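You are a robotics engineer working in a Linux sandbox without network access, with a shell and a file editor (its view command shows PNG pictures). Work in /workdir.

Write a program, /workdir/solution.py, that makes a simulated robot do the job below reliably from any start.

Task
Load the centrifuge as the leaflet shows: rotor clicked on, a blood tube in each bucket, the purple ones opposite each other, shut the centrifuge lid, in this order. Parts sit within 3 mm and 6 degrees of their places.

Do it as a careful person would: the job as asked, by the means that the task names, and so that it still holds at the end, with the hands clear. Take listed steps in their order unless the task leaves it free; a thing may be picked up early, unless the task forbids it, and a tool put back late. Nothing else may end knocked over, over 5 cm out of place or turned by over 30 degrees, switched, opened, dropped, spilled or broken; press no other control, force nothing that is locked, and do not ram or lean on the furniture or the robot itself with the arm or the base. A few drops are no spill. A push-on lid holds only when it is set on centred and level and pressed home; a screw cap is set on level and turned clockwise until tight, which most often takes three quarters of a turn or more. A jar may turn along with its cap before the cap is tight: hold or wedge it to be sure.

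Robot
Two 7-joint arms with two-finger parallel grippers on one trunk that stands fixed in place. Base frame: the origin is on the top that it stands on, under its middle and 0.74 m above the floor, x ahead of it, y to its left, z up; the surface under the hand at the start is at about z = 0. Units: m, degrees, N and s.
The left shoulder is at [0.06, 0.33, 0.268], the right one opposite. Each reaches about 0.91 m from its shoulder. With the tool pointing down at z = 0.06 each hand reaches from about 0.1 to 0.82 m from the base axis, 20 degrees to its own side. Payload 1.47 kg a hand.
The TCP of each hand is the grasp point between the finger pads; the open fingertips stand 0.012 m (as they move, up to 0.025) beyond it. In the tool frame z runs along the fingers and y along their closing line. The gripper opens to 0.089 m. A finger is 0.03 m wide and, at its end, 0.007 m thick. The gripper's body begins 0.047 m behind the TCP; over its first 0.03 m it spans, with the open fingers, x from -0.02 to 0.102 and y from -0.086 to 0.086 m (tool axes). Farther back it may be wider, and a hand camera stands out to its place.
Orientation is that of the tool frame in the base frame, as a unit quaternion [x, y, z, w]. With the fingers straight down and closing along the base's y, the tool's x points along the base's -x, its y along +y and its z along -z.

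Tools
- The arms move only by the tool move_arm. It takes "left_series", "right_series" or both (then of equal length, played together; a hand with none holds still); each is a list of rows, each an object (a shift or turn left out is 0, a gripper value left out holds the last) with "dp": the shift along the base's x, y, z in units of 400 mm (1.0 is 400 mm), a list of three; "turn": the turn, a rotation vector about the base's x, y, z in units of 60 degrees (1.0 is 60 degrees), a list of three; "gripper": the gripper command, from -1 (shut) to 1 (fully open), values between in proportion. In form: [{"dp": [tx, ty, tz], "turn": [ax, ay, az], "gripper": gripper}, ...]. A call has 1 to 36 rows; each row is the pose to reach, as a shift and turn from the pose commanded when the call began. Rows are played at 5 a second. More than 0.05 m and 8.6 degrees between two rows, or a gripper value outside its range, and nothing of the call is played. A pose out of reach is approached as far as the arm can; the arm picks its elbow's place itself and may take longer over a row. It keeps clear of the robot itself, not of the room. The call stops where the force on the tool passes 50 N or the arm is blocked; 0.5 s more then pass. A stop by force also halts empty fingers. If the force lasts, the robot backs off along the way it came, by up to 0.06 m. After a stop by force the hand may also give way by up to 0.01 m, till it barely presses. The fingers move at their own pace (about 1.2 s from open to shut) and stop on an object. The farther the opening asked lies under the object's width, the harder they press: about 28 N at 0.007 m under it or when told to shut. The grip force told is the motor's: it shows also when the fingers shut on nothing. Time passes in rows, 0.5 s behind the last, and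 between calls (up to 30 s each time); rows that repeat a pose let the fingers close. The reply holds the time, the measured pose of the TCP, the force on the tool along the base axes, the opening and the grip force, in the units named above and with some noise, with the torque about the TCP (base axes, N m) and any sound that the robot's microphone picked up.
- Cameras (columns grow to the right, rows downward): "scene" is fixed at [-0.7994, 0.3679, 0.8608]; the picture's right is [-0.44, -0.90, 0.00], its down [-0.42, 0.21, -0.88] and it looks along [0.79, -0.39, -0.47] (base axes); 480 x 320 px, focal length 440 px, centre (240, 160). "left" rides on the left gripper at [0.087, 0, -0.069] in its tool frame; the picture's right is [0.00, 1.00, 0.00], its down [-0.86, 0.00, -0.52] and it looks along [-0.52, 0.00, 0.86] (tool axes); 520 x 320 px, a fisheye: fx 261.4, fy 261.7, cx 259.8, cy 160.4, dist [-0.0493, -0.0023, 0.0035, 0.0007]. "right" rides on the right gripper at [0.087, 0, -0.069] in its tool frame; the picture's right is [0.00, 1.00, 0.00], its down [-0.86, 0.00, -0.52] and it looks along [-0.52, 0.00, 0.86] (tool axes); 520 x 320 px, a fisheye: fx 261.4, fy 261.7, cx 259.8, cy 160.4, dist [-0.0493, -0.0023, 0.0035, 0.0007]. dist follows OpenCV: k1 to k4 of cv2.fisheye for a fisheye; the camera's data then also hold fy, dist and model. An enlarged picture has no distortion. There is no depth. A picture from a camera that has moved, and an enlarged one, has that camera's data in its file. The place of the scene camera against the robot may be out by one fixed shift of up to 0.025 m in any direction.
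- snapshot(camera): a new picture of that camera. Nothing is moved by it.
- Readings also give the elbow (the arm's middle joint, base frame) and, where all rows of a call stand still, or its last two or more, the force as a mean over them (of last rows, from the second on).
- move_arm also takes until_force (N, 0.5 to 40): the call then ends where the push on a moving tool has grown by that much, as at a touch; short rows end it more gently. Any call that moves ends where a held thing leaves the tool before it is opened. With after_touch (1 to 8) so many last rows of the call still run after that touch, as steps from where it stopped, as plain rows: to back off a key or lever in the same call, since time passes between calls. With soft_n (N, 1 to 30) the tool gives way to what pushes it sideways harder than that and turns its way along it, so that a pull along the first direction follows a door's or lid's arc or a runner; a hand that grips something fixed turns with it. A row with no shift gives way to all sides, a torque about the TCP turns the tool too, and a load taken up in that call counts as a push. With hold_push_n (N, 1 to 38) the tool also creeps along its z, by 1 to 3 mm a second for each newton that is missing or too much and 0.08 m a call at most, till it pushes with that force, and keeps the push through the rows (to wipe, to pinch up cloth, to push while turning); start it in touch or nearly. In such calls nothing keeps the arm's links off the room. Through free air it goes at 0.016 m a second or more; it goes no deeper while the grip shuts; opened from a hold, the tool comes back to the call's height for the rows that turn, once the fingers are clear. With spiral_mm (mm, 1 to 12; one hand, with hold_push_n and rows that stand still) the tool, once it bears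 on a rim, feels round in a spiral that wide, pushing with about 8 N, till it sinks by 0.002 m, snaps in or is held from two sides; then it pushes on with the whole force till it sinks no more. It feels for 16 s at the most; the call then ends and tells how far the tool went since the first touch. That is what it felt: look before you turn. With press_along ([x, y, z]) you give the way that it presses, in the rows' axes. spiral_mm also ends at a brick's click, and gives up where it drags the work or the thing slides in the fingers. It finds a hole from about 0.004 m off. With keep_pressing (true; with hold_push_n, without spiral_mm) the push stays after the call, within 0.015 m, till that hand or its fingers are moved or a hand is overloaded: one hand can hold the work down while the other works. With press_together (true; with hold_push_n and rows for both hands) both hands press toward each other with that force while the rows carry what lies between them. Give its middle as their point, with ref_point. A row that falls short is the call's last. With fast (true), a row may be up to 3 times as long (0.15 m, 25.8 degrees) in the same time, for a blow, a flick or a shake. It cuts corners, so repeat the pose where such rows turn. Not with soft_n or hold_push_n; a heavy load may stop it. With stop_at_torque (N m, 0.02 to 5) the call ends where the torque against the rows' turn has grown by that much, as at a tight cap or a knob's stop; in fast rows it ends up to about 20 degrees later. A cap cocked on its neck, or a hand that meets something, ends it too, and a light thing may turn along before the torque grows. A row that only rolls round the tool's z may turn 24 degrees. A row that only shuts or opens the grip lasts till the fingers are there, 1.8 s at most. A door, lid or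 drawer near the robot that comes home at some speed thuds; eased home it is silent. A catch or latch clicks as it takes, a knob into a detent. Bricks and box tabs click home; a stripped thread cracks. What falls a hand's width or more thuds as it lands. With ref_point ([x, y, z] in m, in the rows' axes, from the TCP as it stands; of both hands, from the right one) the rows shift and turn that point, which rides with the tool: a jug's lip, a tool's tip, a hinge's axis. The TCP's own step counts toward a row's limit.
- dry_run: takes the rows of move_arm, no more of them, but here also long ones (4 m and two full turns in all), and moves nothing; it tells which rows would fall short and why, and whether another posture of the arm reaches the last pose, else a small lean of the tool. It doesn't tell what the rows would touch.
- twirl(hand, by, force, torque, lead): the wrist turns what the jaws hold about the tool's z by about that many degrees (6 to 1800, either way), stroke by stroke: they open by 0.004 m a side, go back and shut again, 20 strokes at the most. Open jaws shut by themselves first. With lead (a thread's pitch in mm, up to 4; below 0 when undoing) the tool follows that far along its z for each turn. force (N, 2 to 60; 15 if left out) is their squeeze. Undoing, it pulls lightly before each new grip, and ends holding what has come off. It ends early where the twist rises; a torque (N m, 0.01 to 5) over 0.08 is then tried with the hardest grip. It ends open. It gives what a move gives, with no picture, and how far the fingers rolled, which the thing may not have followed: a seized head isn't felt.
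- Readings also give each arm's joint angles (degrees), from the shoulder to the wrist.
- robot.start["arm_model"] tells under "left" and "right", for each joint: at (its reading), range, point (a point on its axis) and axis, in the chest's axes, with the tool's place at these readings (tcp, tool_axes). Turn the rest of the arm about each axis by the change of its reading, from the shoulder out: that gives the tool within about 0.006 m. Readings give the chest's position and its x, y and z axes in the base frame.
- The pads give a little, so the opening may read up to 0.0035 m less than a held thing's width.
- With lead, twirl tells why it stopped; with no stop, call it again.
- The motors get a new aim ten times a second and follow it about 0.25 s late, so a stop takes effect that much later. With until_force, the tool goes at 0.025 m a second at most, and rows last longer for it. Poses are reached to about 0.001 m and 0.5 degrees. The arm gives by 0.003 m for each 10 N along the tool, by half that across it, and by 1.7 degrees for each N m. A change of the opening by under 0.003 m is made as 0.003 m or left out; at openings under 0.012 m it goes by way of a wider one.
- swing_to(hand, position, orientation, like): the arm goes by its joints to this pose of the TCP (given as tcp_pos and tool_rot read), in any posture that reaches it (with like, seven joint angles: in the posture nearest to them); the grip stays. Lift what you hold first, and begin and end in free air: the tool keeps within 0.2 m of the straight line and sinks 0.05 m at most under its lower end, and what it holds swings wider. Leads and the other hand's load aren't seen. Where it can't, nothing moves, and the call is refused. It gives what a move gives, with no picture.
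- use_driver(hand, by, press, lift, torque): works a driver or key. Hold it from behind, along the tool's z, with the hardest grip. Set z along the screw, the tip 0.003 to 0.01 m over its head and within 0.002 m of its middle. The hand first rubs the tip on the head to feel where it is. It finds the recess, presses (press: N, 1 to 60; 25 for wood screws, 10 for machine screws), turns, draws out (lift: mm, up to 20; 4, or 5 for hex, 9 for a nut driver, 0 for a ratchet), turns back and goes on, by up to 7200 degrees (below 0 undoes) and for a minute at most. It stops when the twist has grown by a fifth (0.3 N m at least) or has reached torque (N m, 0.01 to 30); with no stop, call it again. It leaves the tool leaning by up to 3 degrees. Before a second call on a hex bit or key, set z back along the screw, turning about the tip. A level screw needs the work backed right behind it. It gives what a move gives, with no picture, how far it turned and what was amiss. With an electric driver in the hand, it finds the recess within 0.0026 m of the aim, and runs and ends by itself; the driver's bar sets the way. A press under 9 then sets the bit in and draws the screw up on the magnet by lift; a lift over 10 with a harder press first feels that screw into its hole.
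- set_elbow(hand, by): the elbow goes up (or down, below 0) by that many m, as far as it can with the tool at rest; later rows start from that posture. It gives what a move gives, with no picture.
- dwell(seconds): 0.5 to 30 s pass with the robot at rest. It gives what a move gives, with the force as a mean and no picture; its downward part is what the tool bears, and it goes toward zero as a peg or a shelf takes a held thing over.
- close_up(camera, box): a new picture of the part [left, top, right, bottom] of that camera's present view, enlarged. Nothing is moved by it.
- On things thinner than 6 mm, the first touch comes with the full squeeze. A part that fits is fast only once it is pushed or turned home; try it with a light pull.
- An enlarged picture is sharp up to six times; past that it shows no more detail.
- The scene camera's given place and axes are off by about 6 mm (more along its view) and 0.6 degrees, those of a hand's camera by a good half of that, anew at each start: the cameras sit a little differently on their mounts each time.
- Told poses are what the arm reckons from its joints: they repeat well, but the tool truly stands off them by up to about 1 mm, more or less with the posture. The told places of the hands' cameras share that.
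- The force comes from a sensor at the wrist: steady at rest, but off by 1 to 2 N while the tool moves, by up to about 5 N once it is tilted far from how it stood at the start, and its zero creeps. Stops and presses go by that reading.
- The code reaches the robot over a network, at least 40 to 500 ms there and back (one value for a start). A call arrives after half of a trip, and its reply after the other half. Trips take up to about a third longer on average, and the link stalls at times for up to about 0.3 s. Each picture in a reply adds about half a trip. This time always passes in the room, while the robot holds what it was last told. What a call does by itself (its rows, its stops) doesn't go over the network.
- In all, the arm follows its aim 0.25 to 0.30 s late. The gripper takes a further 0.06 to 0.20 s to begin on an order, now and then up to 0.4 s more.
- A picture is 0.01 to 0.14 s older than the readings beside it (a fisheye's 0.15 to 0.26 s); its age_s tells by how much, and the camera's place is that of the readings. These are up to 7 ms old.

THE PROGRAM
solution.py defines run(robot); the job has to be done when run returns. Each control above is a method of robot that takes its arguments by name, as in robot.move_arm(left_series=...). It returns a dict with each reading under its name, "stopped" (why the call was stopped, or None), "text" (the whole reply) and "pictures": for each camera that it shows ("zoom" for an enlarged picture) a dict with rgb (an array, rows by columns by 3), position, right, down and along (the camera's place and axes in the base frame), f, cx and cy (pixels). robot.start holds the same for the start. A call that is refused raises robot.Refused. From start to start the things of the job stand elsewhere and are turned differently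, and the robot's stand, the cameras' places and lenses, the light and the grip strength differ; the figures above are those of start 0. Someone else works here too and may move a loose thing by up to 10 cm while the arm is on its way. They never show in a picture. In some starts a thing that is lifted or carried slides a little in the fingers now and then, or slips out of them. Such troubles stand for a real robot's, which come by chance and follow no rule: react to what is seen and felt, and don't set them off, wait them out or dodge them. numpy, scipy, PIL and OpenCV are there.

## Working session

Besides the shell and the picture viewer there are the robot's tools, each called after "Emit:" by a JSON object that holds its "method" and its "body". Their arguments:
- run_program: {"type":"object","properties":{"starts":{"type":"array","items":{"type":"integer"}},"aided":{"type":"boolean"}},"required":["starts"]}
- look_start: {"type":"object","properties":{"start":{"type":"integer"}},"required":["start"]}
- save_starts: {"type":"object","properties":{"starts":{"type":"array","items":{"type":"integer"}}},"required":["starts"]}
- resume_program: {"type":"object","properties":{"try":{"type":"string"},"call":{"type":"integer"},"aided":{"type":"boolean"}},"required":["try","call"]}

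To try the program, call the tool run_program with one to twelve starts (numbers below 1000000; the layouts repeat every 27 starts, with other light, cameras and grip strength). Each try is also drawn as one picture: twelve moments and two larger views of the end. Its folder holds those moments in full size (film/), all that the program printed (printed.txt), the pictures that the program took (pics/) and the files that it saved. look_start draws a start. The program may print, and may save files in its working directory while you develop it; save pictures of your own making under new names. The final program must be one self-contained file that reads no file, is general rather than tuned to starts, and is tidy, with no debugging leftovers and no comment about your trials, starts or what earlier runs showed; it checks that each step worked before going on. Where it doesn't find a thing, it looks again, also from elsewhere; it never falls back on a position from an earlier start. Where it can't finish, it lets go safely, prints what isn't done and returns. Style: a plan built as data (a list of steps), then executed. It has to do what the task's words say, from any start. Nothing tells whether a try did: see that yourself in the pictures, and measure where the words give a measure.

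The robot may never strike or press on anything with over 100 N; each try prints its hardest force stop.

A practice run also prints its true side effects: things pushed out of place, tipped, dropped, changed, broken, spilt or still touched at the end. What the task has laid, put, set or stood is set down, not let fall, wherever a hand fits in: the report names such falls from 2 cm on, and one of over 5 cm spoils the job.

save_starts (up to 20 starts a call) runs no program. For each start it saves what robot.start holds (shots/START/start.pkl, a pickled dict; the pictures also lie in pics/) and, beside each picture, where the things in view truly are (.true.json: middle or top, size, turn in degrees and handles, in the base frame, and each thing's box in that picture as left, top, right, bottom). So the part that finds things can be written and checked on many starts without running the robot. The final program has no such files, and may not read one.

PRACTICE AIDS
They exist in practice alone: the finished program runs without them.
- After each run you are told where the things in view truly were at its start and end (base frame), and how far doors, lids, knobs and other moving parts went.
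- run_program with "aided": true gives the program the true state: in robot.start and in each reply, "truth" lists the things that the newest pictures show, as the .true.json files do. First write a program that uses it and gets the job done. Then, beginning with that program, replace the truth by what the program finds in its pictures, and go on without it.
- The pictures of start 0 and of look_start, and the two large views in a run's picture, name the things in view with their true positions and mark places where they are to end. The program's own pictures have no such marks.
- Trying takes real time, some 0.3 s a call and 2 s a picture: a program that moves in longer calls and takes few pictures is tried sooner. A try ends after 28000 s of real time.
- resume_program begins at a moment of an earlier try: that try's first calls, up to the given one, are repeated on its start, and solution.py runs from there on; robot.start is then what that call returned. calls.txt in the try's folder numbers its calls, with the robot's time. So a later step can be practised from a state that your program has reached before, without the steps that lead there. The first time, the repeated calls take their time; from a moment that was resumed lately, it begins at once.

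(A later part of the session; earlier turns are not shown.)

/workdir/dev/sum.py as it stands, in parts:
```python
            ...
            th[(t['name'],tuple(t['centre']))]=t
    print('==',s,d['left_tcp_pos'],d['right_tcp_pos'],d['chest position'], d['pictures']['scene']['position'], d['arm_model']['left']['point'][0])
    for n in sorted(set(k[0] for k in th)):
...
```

```bash
cd /workdir; cut -c1-230 runs/004_start0/printed.txt | head -48; ls runs/004_start0 runs/004_start0/pics | grep -v json; cat > dev/mont.py <<'E'
import sys
from PIL import Image, ImageDraw
def mont(files,out,cols=3,w=520,h=None):
    ims=[Image.open(f).convert('RGB') for f in files]
    ims=[im.resize((w,int(im.height*w/im.width)),Image.LANCZOS) if im.width!=w else im for im in ims]
    h=h or max(i.height for i in ims); rows=(len(ims)+cols-1)//cols
    M=Image.new('RGB',(w*cols,h*rows))
    for i,(im,f) in enumerate(zip(ims,files)):
        ImageDraw.Draw(im).text((3,3),f.split('/')[-1],fill=(255,255,0)); M.paste(im,((i%cols)*w,(i//cols)*h))
    M.save(out)
if __name__=='__main__':
    mont(sys.argv[4:],sys.argv[1],int(sys.argv[2]),int(sys.argv[3]))
E
```

```text
zoom leaflet [185. 194. 225. 234.] 7.42 times; it has an f, cx and cy of its own
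 right t 2.3 [0.3, -0.2696, 0.4197] F [-0.1, 0.1, 0.0] T [-0.01, -0.03, 0.0] gap 0.0888 0.1 q [93.7, -60.7, -31.2, 116.0, -30.3, 117.2, -162.6] STOP None
 right t 4.1 [0.3287, -0.2371, 0.2582] F [0.2, 0.0, 0.1] T [0.0, 0.02, 0.0] gap 0.0888 0.1 q [96.9, -72.1, -47.2, 140.5, -45.2, 100.4, -156.3] STOP None
zoom bowl [130.  31. 391. 292.] 1.58 times; it has an f, cx and cy of its own
zoom spindle [226. 127. 295. 196.] 7.42 times; it has an f, cx and cy of its own
 right t 6.9 [0.3873, -0.1788, 0.2987] F [0.2, 0.4, -0.1] T [-0.05, 0.04, 0.02] gap 0.0888 0.0 q [130.5, -44.7, -73.4, 103.7, -34.5, 115.1, -161.2] STOP None
zoom bowl [140.  40. 378. 278.] 1.82 times; it has an f, cx and cy of its own
zoom spindle [228. 128. 291. 191.] 7.42 times; it has an f, cx and cy of its own
 right t 10.7 [0.3777, -0.2595, 0.2596] F [-0.1, 0.4, 0.3] T [-0.06, -0.02, 0.0] gap 0.0888 0.2 q [149.6, -116.0, -25.1, 127.3, -69.7, 155.9, -175.5] STOP stopped in row 7 (right hand): the arm was blocked (forearm on something ou
    >> the right forearm leant on something, up to 39 N
    >> hardest press of base, trunk or arm so far: 33 N
    >> stops so far: 1
    >> stopped in row 7 (right hand): the arm was blocked (forearm on something outside); the commanded pose is now the measured one
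zoom bowl [133.  32. 392. 291.] 1.60 times; it has an f, cx and cy of its own
zoom spindle [228. 127. 297. 196.] 7.42 times; it has an f, cx and cy of its own
 right t 14.7 [0.309, -0.1887, 0.2569] F [0.3, -0.2, 0.3] T [0.03, 0.04, 0.0] gap 0.0888 0.2 q [124.0, -88.8, -46.2, 138.1, -53.9, 116.8, -88.3] STOP None
    >> the right forearm leant on something, up to 12 N
    >> hardest press of base, trunk or arm so far: 33 N
    >> stops so far: 1
zoom bowl [130.  29. 392. 291.] 1.58 times; it has an f, cx and cy of its own
zoom spindle [226. 125. 296. 195.] 7.33 times; it has an f, cx and cy of its own
 right t 17.7 [0.4494, -0.4205, 0.3006] F [0.0, 0.4, 0.2] T [-0.06, 0.0, 0.0] gap 0.0888 0.1 q [117.8, -99.7, -35.7, 111.0, -76.3, 143.9, -174.1] STOP None
    >> hardest press of base, trunk or arm so far: 33 N
    >> stops so far: 1
 right t 18.9 [0.451, -0.4287, 0.2592] F [0.0, 0.2, 0.3] T [-0.03, 0.0, 0.0] gap 0.0888 0.1 q [125.3, -112.7, -28.6, 116.3, -87.4, 153.8, -175.4] STOP None
    >> right hand out of reach, approached as far as the arm can: row 2 (row 2: the arm would meet the robot's body; short by 0.027 m and 0.0 degrees)
    >> hardest press of base, trunk or arm so far: 33 N
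    >> stops so far: 1
zoom rotor [183.  50. 306. 173.] 3.82 times; it has an f, cx and cy of its own
 right t 20.7 [0.451, -0.4288, 0.2595] F [0.1, 0.1, 0.2] T [-0.01, 0.01, 0.0] gap 0.0888 0.0 q [125.3, -112.6, -28.7, 116.3, -87.4, 153.8, -175.4] STOP None
    >> right hand out of reach, approached as far as the arm can: row 1 (row 1: joint 7 at its end (1 is at the shoulder); short by 0.022 m and 7.0 degrees)
    >> hardest press of base, trunk or arm so far: 33 N
    >> stops so far: 1
zoom rotor [184.  51. 307. 174.] 3.83 times; it has an f, cx and cy of its own
 right t 22.1 [0.4555, -0.4263, 0.2495] F [0.1, 0.3, -0.3] T [-0.04, 0.01, 0.0] gap 0.0888 0.0 q [125.6, -112.3, -31.0, 115.5, -88.4, 154.2, -175.4] STOP None
    >> right hand out of reach, approached as far as the arm can: row 1 (row 1: joint 7 at its end (1 is at the shoulder); short by 0.014 m and 4.0 degrees)
    >> hardest press of base, trunk or arm so far: 33 N
    >> stops so far: 1
zoom rotor [182.  56. 308. 183.] 3.74 times; it has an f, cx and cy of its own
 right t 23.7 [0.4493, -0.42, 0.3001] F [0.1, 0.0, 0.2] T [0.0, 0.02, -0.01] gap 0.0888 0.0 q [122.0, -102.3, -32.1, 111.2, -79.2, 148.4, -172.7] STOP None
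    >> hardest press of base, trunk or arm so far: 33 N
    >> stops so far: 1
 right t 24.9 [0.4277, -0.4015, 0.2997] F [-0.3, 0.2, -0.2] T [-0.01, -0.03, -0.01] gap 0.0888 0.0 q [129.5, -107.0, -25.0, 114.5, -77.3, 155.5, -175.2] STOP None
    >> right hand out of reach, approached as far as the arm can: row 2 (row 2: the arm would meet the robot's body; short by 0.008 m and 3.0 degrees)
    >> hardest press of base, trunk or arm so far: 33 N
    >> stops so far: 1
 right t 25.9 [0.4275, -0.4017, 0.2997] F [0.1, 0.2, -0.4] T [-0.02, 0.01, -0.01] gap 0.0888 0.0 q [129.5, -107.0, -25.1, 114.5, -77.2, 155.6, -175.0] STOP None
    >> right hand out of reach, approached as far as the arm can: row 1 (row 1: the arm would meet the robot's body; short by 0.023 m and 8.0 degrees)
runs/004_start0:
calls.txt
film
film.png
log.pkl
pics
printed.txt
solution.py

runs/004_start0/pics:
000_left.png
000_right.png
000_scene.png
001_zoom.png
004_right.png
005_zoom.png
006_zoom.png
009_right.png
010_zoom.png
011_zoom.png
014_zoom.png
015_zoom.png
017_zoom.png
018_zoom.png
022_right.png
023_zoom.png
025_zoom.png
027_zoom.png
032_right.png
033_zoom.png
035_zoom.png
038_left.png
039_zoom.png
041_left.png
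042_zoom.png
```

View /workdir/runs/004_start0/film.png

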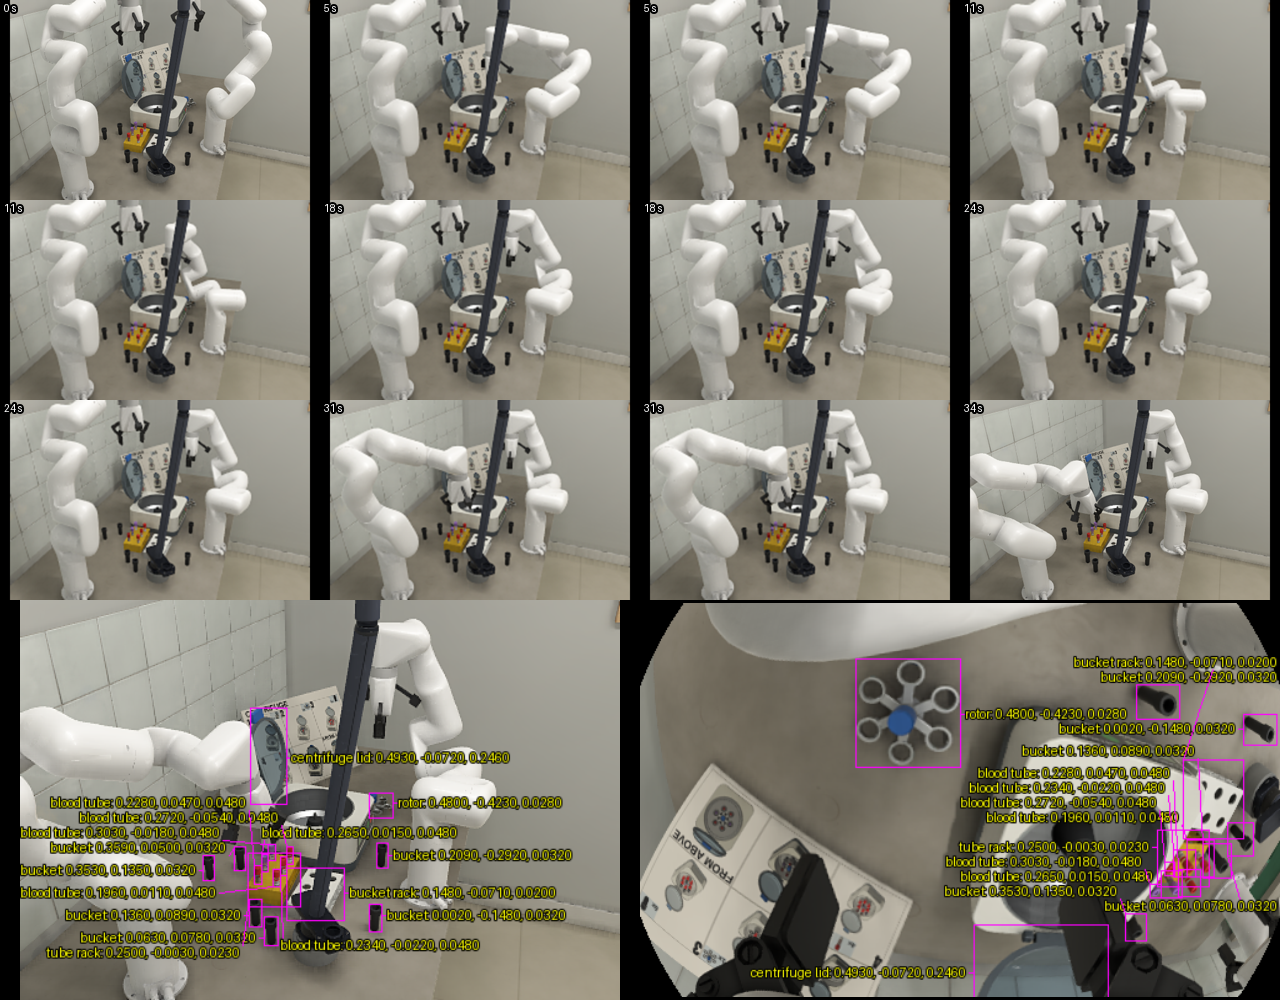

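```bash
cd /workdir; P=runs/004_start0/pics; python3 dev/mont.py v/a.png 3 520 $P/{001,005,006,015,018,023,025,039,042}_zoom.png
```

```text
(no output)
```

View /workdir/v/a.png

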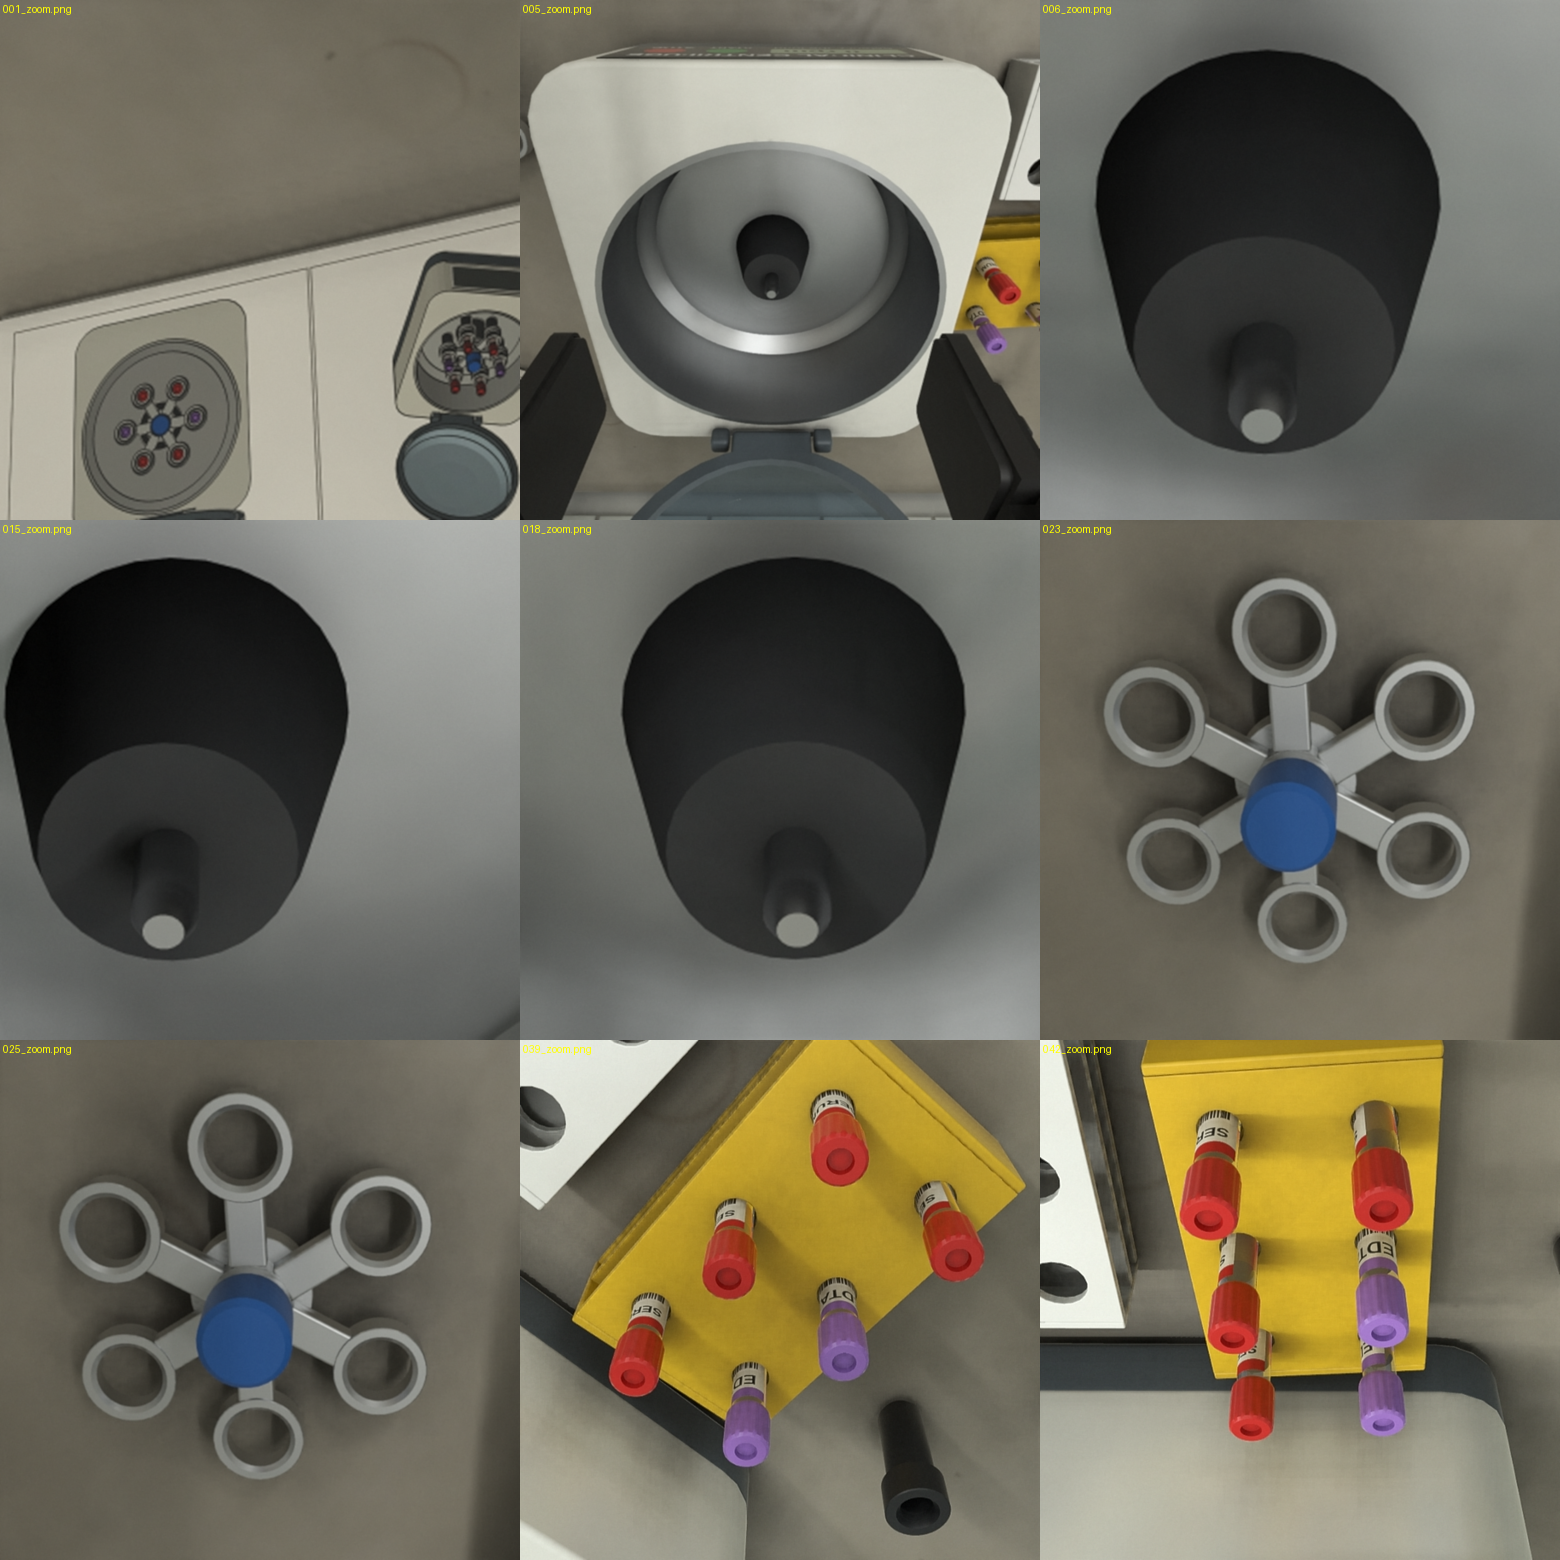

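```bash
cd /workdir; cat > dev/k0.py <<'E'
import pickle, numpy as np
from scipy.spatial.transform import Rotation as Rot
np.set_printoptions(precision=4,suppress=True,linewidth=200)
def home(m):
    P=np.array(m['point']);A=np.array(m['axis']);q=np.radians(m['at']);tcp=np.array(m['tcp']);T=np.array(m['tool_axes']).T
    for i in range(7):
        R=Rot.from_rotvec(-q[i]*A[i]/np.linalg.norm(A[i])).as_matrix()
        P[i+1:]=(P[i+1:]-P[i])@R.T+P[i];A[i+1:]=A[i+1:]@R.T;tcp=R@(tcp-P[i])+P[i];T=R@T
    return P,A,tcp,T
for s in (0,1):
  d=pickle.load(open(f'shots/{s}/start.pkl','rb'))
  for h in ('left','right'):
    P,A,tcp,T=home(d['arm_model'][h])
    if s==0: print(h);print(np.hstack([P,A]));print(tcp);print(T)
    else: print(h,tcp)
# things in the centrifuge frame
import json
for s in range(27):
    th={}
    for c in ['scene','left','right']:
        for t in json.load(open(f'shots/{s}/pics/000_{c}.true.json'))['things']: th[(t['name'],tuple(t['centre']))]=t
    lid=[t for t in th.values() if 'lid' in t['name']][0]
    a=np.array(lid['axis']);a=a/np.linalg.norm(a);b=np.array([a[1],-a[0],0]);c=np.array(lid['pivot'])-0.13*b;r=-a
    f=lambda p:np.round([(np.array(p)-c)@r,(np.array(p)-c)@b],2).tolist()
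    print(s,'L',f([.06,.33,0]),'R',f([.06,-.33,0]),'rot',[f(t['centre']) for t in th.values() if t['name']=='rotor'],'tub',f(np.mean([t['centre'] for t in th.values() if 'tube' in t['name']],0)),[f(t['centre']) for t in th.values() if t['name']=='bucket'])
E
python3 dev/k0.py
```

```text
left
[[ 0.06    0.33    0.      0.      0.     -1.    ]
 [ 0.06    0.33    0.     -0.0001  1.      0.    ]
 [ 0.06    0.33    0.293   0.      0.     -1.    ]
 [ 0.1125  0.33    0.293   0.      1.     -0.    ]
 [ 0.035   0.33    0.6355  0.0001 -0.     -1.    ]
 [ 0.035   0.33    0.6355  0.      1.      0.    ]
 [-0.041   0.33    0.7325  0.      0.0001 -1.    ]]
[-0.041   0.33    0.8823]
[[-1.     -0.0001 -0.    ]
 [ 0.0001 -1.     -0.0001]
 [-0.     -0.0001  1.    ]]
right
[[ 0.06   -0.33    0.      0.      0.      1.    ]
 [ 0.06   -0.33    0.      0.0001  1.      0.    ]
 [ 0.06   -0.33    0.293   0.0001  0.      1.    ]
 [ 0.1126 -0.33    0.293   0.0001  1.0001  0.0001]
 [ 0.0351 -0.33    0.6356  0.0001  0.      1.    ]
 [ 0.0351 -0.33    0.6356  0.0002  1.      0.    ]
 [-0.0409 -0.33    0.7326  0.     -0.      1.    ]]
[-0.0409 -0.3299  0.8824]
[[-1.     -0.0001  0.    ]
 [ 0.0001 -1.     -0.    ]
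 [ 0.     -0.      1.    ]]
left [-0.0411  0.33    0.8824]
right [-0.0411 -0.33    0.8823]
0 L [-0.59, 0.14] R [-0.12, -0.32] rot [[0.24, -0.09]] tub [-0.22, 0.04] [[-0.41, -0.03], [-0.37, 0.03], [-0.05, -0.19], [-0.29, -0.24], [-0.25, 0.21], [-0.18, 0.16]]
1 L [-0.17, 0.21] R [-0.64, -0.26] rot [[0.25, -0.1]] tub [-0.22, 0.04] [[0.05, -0.18], [-0.27, -0.2], [-0.33, 0.04], [-0.08, -0.18], [-0.22, 0.12], [-0.04, 0.19]]
2 L [-0.59, 0.14] R [-0.12, -0.32] rot [[0.24, -0.09]] tub [-0.22, 0.16] [[-0.23, -0.19], [-0.15, -0.16], [-0.04, -0.2], [-0.26, -0.26], [-0.32, -0.19], [0.01, -0.23]]
3 L [-0.59, 0.14] R [-0.12, -0.32] rot [[0.26, -0.08]] tub [-0.22, 0.16] [[-0.18, -0.13], [-0.45, -0.01], [-0.07, -0.18], [-0.18, -0.07], [-0.31, -0.17], [0.11, -0.2]]
4 L [-0.64, 0.19] R [-0.17, -0.27] rot [[0.3, -0.18]] tub [-0.29, 0.05] [[-0.12, -0.17], [-0.24, 0.15], [-0.11, 0.27], [-0.27, -0.18], [-0.21, -0.17], [-0.37, -0.16]]
5 L [-0.59, 0.14] R [-0.12, -0.32] rot [[0.27, -0.03]] tub [-0.28, 0.05] [[-0.05, -0.2], [-0.11, 0.22], [-0.41, -0.0], [-0.28, 0.24], [-0.24, -0.17], [-0.3, -0.18]]
6 L [-0.64, 0.19] R [-0.17, -0.27] rot [[0.36, -0.12]] tub [-0.22, 0.05] [[-0.36, -0.02], [-0.28, -0.21], [0.06, -0.21], [-0.17, 0.22], [-0.23, -0.17], [-0.28, 0.23]]
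7 L [-0.59, 0.14] R [-0.12, -0.32] rot [[0.26, -0.11]] tub [-0.23, 0.04] [[-0.23, -0.24], [-0.22, -0.19], [-0.16, -0.08], [-0.24, 0.24], [-0.13, 0.2], [-0.39, 0.03]]
8 L [-0.59, 0.14] R [-0.12, -0.32] rot [[0.32, -0.08]] tub [-0.25, 0.07] [[-0.25, -0.18], [-0.16, 0.22], [-0.31, -0.22], [-0.42, -0.01], [-0.4, 0.07], [-0.1, -0.18]]
9 L [-0.59, 0.14] R [-0.12, -0.32] rot [[0.27, -0.08]] tub [-0.27, 0.05] [[-0.43, -0.06], [-0.21, -0.17], [-0.22, 0.17], [-0.36, 0.13], [-0.05, -0.22], [-0.03, -0.17]]
10 L [-0.39, 0.35] R [-0.39, -0.31] rot [[0.23, -0.18]] tub [-0.29, 0.07] [[-0.02, -0.2], [-0.17, -0.23], [-0.18, -0.17], [-0.34, 0.23], [-0.38, -0.03], [-0.37, -0.12]]
11 L [-0.17, 0.21] R [-0.64, -0.26] rot [[0.3, -0.07]] tub [-0.24, 0.04] [[-0.27, -0.2], [-0.21, -0.14], [-0.2, -0.19], [-0.1, -0.21], [-0.34, -0.1], [0.13, -0.19]]
12 L [-0.17, 0.21] R [-0.64, -0.26] rot [[0.25, -0.06]] tub [-0.26, 0.04] [[-0.18, -0.19], [-0.24, -0.19], [-0.35, -0.19], [-0.26, 0.14], [-0.07, -0.19], [-0.38, -0.11]]
13 L [-0.59, 0.14] R [-0.12, -0.32] rot [[0.23, -0.04]] tub [-0.28, 0.06] [[-0.41, 0.06], [-0.19, -0.21], [-0.28, -0.18], [-0.4, -0.02], [0.08, -0.2], [-0.19, 0.2]]
14 L [-0.59, 0.14] R [-0.12, -0.32] rot [[0.24, -0.13]] tub [-0.23, 0.06] [[-0.28, -0.25], [-0.07, -0.18], [-0.32, -0.17], [-0.42, -0.02], [-0.17, 0.26], [-0.2, -0.21]]
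15 L [-0.59, 0.14] R [-0.12, -0.32] rot [[0.28, -0.07]] tub [-0.27, 0.08] [[-0.42, 0.02], [-0.19, -0.27], [-0.4, -0.04], [-0.03, -0.21], [-0.33, -0.19], [-0.16, -0.22]]
16 L [-0.59, 0.14] R [-0.12, -0.32] rot [[0.22, -0.09]] tub [-0.24, 0.04] [[-0.29, 0.19], [-0.08, -0.23], [-0.12, 0.26], [-0.26, -0.17], [-0.09, -0.18], [0.09, -0.2]]
17 L [-0.59, 0.14] R [-0.12, -0.32] rot [[0.32, -0.1]] tub [-0.25, 0.05] [[-0.27, -0.21], [-0.2, -0.05], [-0.06, -0.22], [-0.44, -0.06], [-0.4, -0.01], [-0.2, 0.18]]
18 L [-0.59, 0.14] R [-0.12, -0.32] rot [[0.32, -0.13]] tub [-0.24, 0.07] [[-0.33, 0.21], [-0.08, -0.22], [-0.23, -0.26], [-0.1, 0.29], [-0.39, -0.0], [-0.03, -0.18]]
19 L [-0.59, 0.14] R [-0.12, -0.32] rot [[0.24, -0.09]] tub [-0.26, 0.07] [[-0.18, -0.17], [-0.02, -0.22], [-0.29, 0.27], [-0.29, -0.21], [-0.14, 0.18], [-0.38, -0.01]]
20 L [-0.59, 0.14] R [-0.12, -0.32] rot [[0.25, -0.05]] tub [-0.23, 0.04] [[-0.26, -0.23], [-0.32, 0.27], [-0.22, -0.18], [-0.16, 0.21], [-0.25, -0.05], [-0.34, -0.18]]
21 L [-0.03, -0.27] R [0.63, -0.27] rot [[0.24, -0.16]] tub [-0.29, 0.05] [[-0.22, 0.19], [-0.07, 0.26], [0.03, -0.21], [-0.18, -0.16], [-0.37, -0.07], [-0.41, -0.02]]
22 L [-0.39, 0.35] R [-0.39, -0.31] rot [[0.26, -0.05]] tub [-0.22, 0.07] [[-0.24, 0.16], [-0.35, 0.01], [-0.02, -0.18], [-0.43, -0.1], [-0.31, -0.2], [-0.08, -0.21]]
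23 L [-0.59, 0.14] R [-0.12, -0.32] rot [[0.22, -0.09]] tub [-0.22, 0.06] [[-0.37, 0.05], [-0.1, -0.22], [-0.24, 0.24], [-0.14, 0.27], [-0.21, -0.28], [-0.28, -0.02]]
24 L [-0.59, 0.14] R [-0.12, -0.32] rot [[0.19, -0.23]] tub [-0.24, 0.05] [[-0.17, 0.25], [-0.11, 0.2], [-0.32, 0.13], [-0.25, -0.16], [-0.35, -0.23], [-0.37, 0.05]]
25 L [-0.59, 0.14] R [-0.12, -0.32] rot [[0.25, -0.1]] tub [-0.23, 0.03] [[-0.27, 0.16], [0.02, -0.21], [-0.42, 0.01], [-0.08, -0.18], [-0.36, 0.05], [-0.37, -0.06]]
26 L [-0.17, 0.21] R [-0.64, -0.26] rot [[0.23, -0.17]] tub [-0.23, 0.04] [[-0.18, -0.26], [-0.08, -0.17], [-0.28, -0.24], [0.08, -0.18], [-0.29, 0.28], [-0.3, -0.19]]
```

```bash
cd /workdir; python3 - <<'E'
from PIL import Image
im=Image.new('RGB',(1920,1280))
for i,s in enumerate((10,22,7,25)):
    im.paste(Image.open(f'shots/{s}/pics/000_scene.png').resize((960,640),Image.LANCZOS),((i%2)*960,(i//2)*640))
im.save('v/a.png')
E
```

```text
(no output)
```

View /workdir/v/a.png

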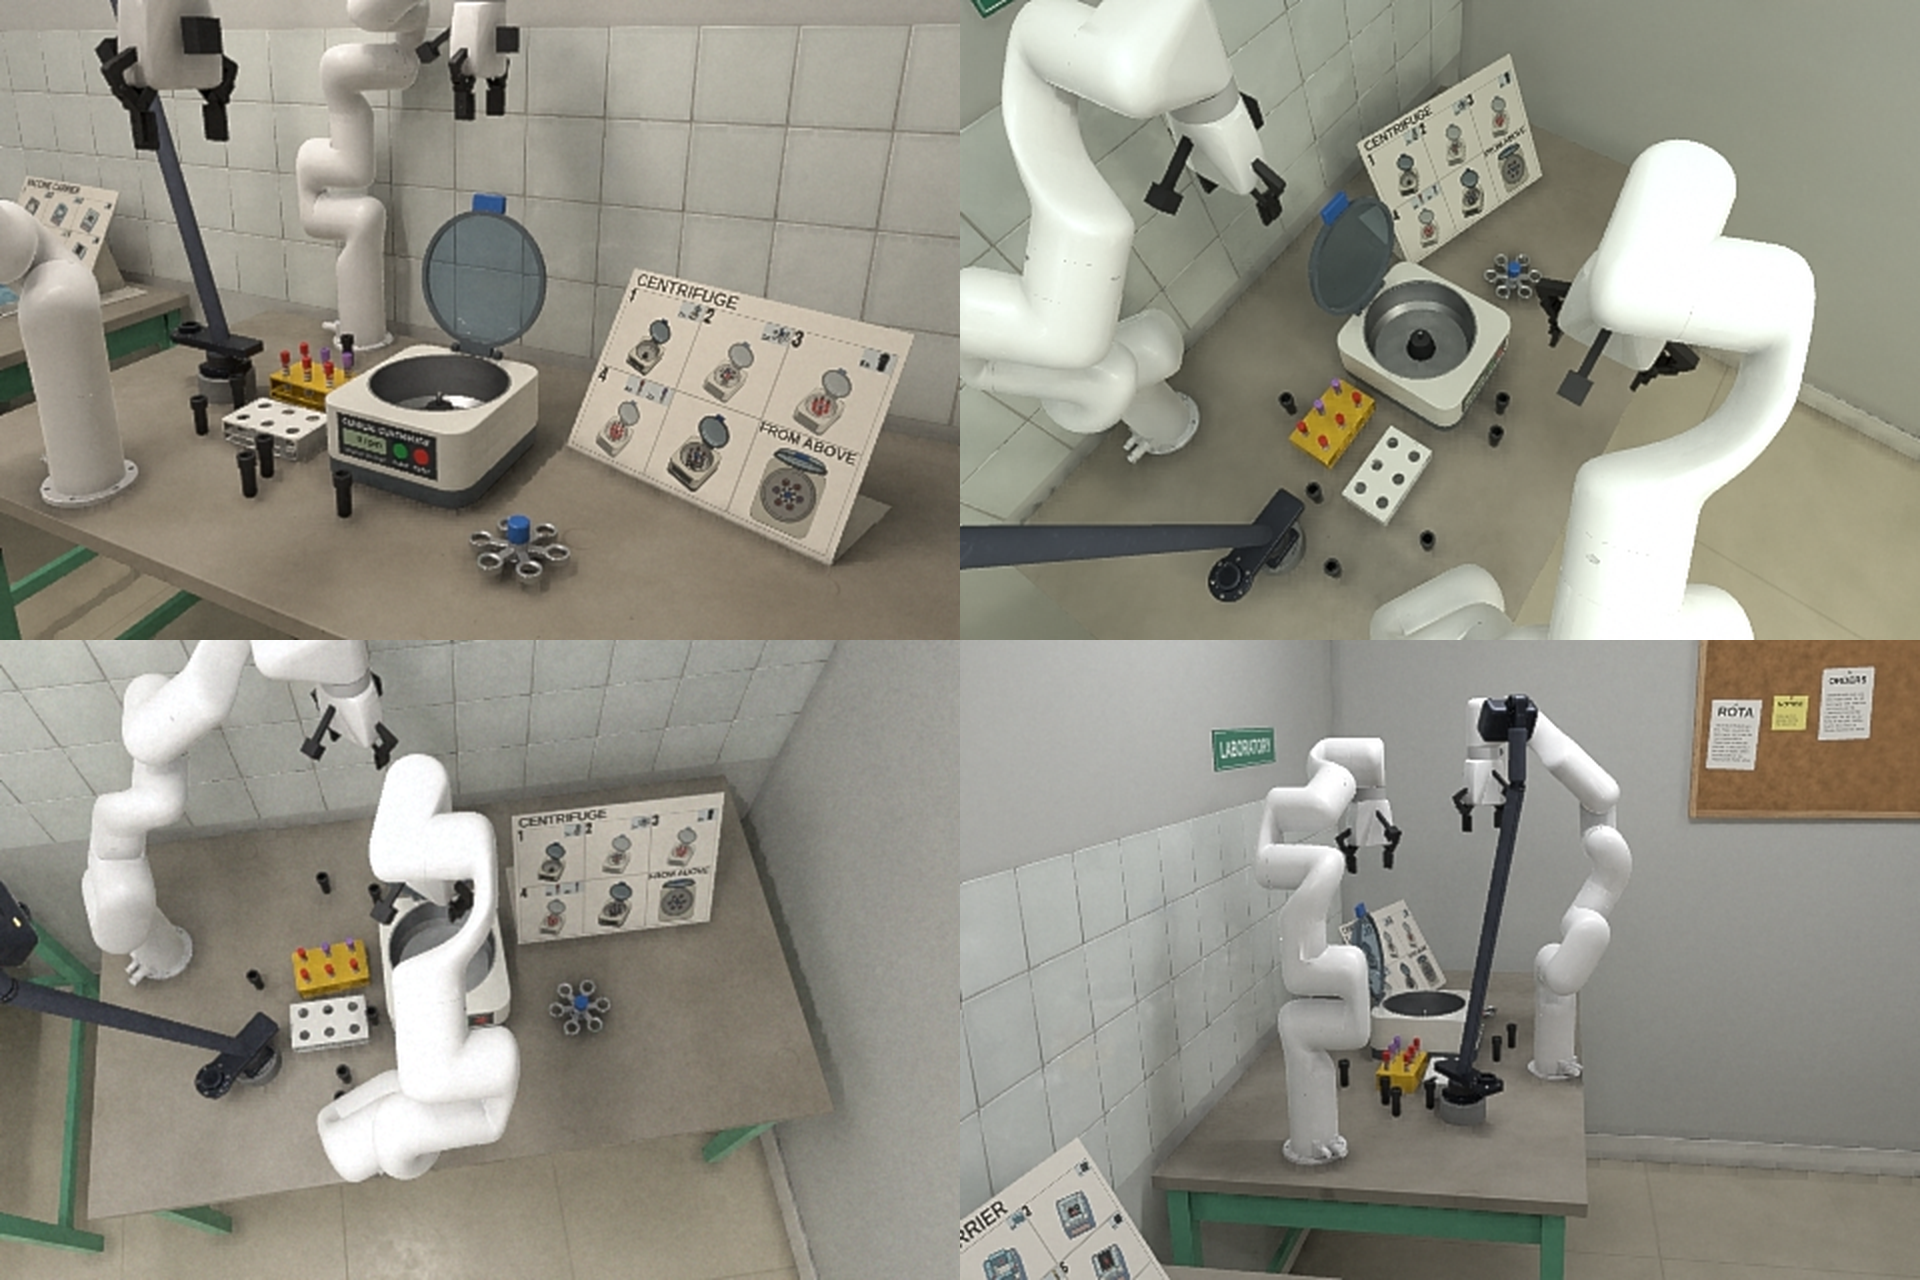

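```bash
cd /workdir; cat > dev/vis.py <<'E'
import numpy as np, cv2, pickle, json
from PIL import Image
def proj(p,P):
    d=np.asarray(P,float)-p['position']
    x,y,z=d@p['right'],d@p['down'],d@p['along']
    if p.get('model')=='fisheye':
        r=np.hypot(x,y)+1e-12; th=np.arctan2(r,z); k=p['dist']; td=th*(1+k[0]*th**2+k[1]*th**4+k[2]*th**6+k[3]*th**8)
        return np.stack([p['cx']+p['f']*td*x/r,p['cy']+p['fy']*td*y/r],-1)
    z=np.maximum(z,1e-6)
    return np.stack([p['cx']+p['f']*x/z,p['cy']+p['f']*y/z],-1)
def ray(p,uv):
    uv=np.asarray(uv,float)
    x=(uv[...,0]-p['cx'])/p['f']; y=(uv[...,1]-p['cy'])/p.get('fy',p['f'])
    if p.get('model')=='fisheye':
        td=np.hypot(x,y)+1e-12; th=td.copy(); k=p['dist']
        for _ in range(8): th=td/(1+k[0]*th**2+k[1]*th**4+k[2]*th**6+k[3]*th**8)
        x,y,z=x/td*np.sin(th),y/td*np.sin(th),np.cos(th)
    else: z=np.ones_like(x)
    d=x[...,None]*p['right']+y[...,None]*p['down']+z[...,None]*p['along']
    return d/np.linalg.norm(d,axis=-1,keepdims=True)
def onz(p,uv,z):
    d=ray(p,uv); return p['position']+d*((z-p['position'][2])/d[...,2])[...,None]
def tri(obs):
    A=np.zeros((3,3));b=np.zeros(3)
    for p,uv in obs:
        d=ray(p,uv);M=np.eye(3)-np.outer(d,d);A+=M;b+=M@p['position']
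    P=np.linalg.solve(A,b); return P,[np.round(proj(p,P)-uv,1).tolist() for p,uv in obs]
def plane(p,o,ex,ey,xr,yr,res,grid=None):
    xs=np.arange(xr[0],xr[1],res); ys=np.arange(yr[1],yr[0],-res)
    X,Y=np.meshgrid(xs,ys); P=np.asarray(o)+X[...,None]*np.asarray(ex)+Y[...,None]*np.asarray(ey)
    uv=proj(p,P).astype(np.float32)-0.5
    im=cv2.remap(p['rgb'],uv[...,0],uv[...,1],cv2.INTER_CUBIC)
    if grid:
        o=im.copy()
        for g in np.arange(np.ceil(xr[0]/grid),xr[1]/grid)*grid:
            u=int(round((g-xr[0])/res)); cv2.line(o,(u,0),(u,im.shape[0]),(0,255,0),1); cv2.putText(im,f'{g*1000:.0f}',(u+2,12),0,0.4,(255,255,0))
        for g in np.arange(np.ceil(yr[0]/grid),yr[1]/grid)*grid:
            v=int(round((yr[1]-g)/res)); cv2.line(o,(0,v),(im.shape[1],v),(0,255,0),1); cv2.putText(im,f'{g*1000:.0f}',(2,v-2),0,0.4,(255,255,0))
        im=cv2.addWeighted(im,0.75,o,0.25,0)
    return im
def start(s): return pickle.load(open(f'/workdir/shots/{s}/start.pkl','rb'))
def truth(s):
    th={}
    for c in ['scene','left','right']:
        for t in json.load(open(f'/workdir/shots/{s}/pics/000_{c}.true.json'))['things']: th[(t['name'],tuple(t['centre']))]=t
    return list(th.values())
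def cframe(s):
    lid=[t for t in truth(s) if 'lid' in t['name']][0]
    a=np.array(lid['axis']);a=a/np.linalg.norm(a);b=np.array([a[1],-a[0],0]);c=np.array(lid['pivot'])-0.13*b;c[2]=0
    return c,-a,b
E
python3 - <<'E'
import sys; sys.path.insert(0,'dev')
from vis import *
ims=[]
for s in (7,12,26,22,13,10):
    c,r,b=cframe(s)
    ims.append(plane(start(s)['pictures']['scene'],c,r,b,(-0.8,0.8),(-0.45,0.6),0.002,0.1))
Image.fromarray(np.vstack([np.hstack(ims[i:i+2]) for i in (0,2,4)])).save('v/a.png')
E
```

```text
(no output)
```

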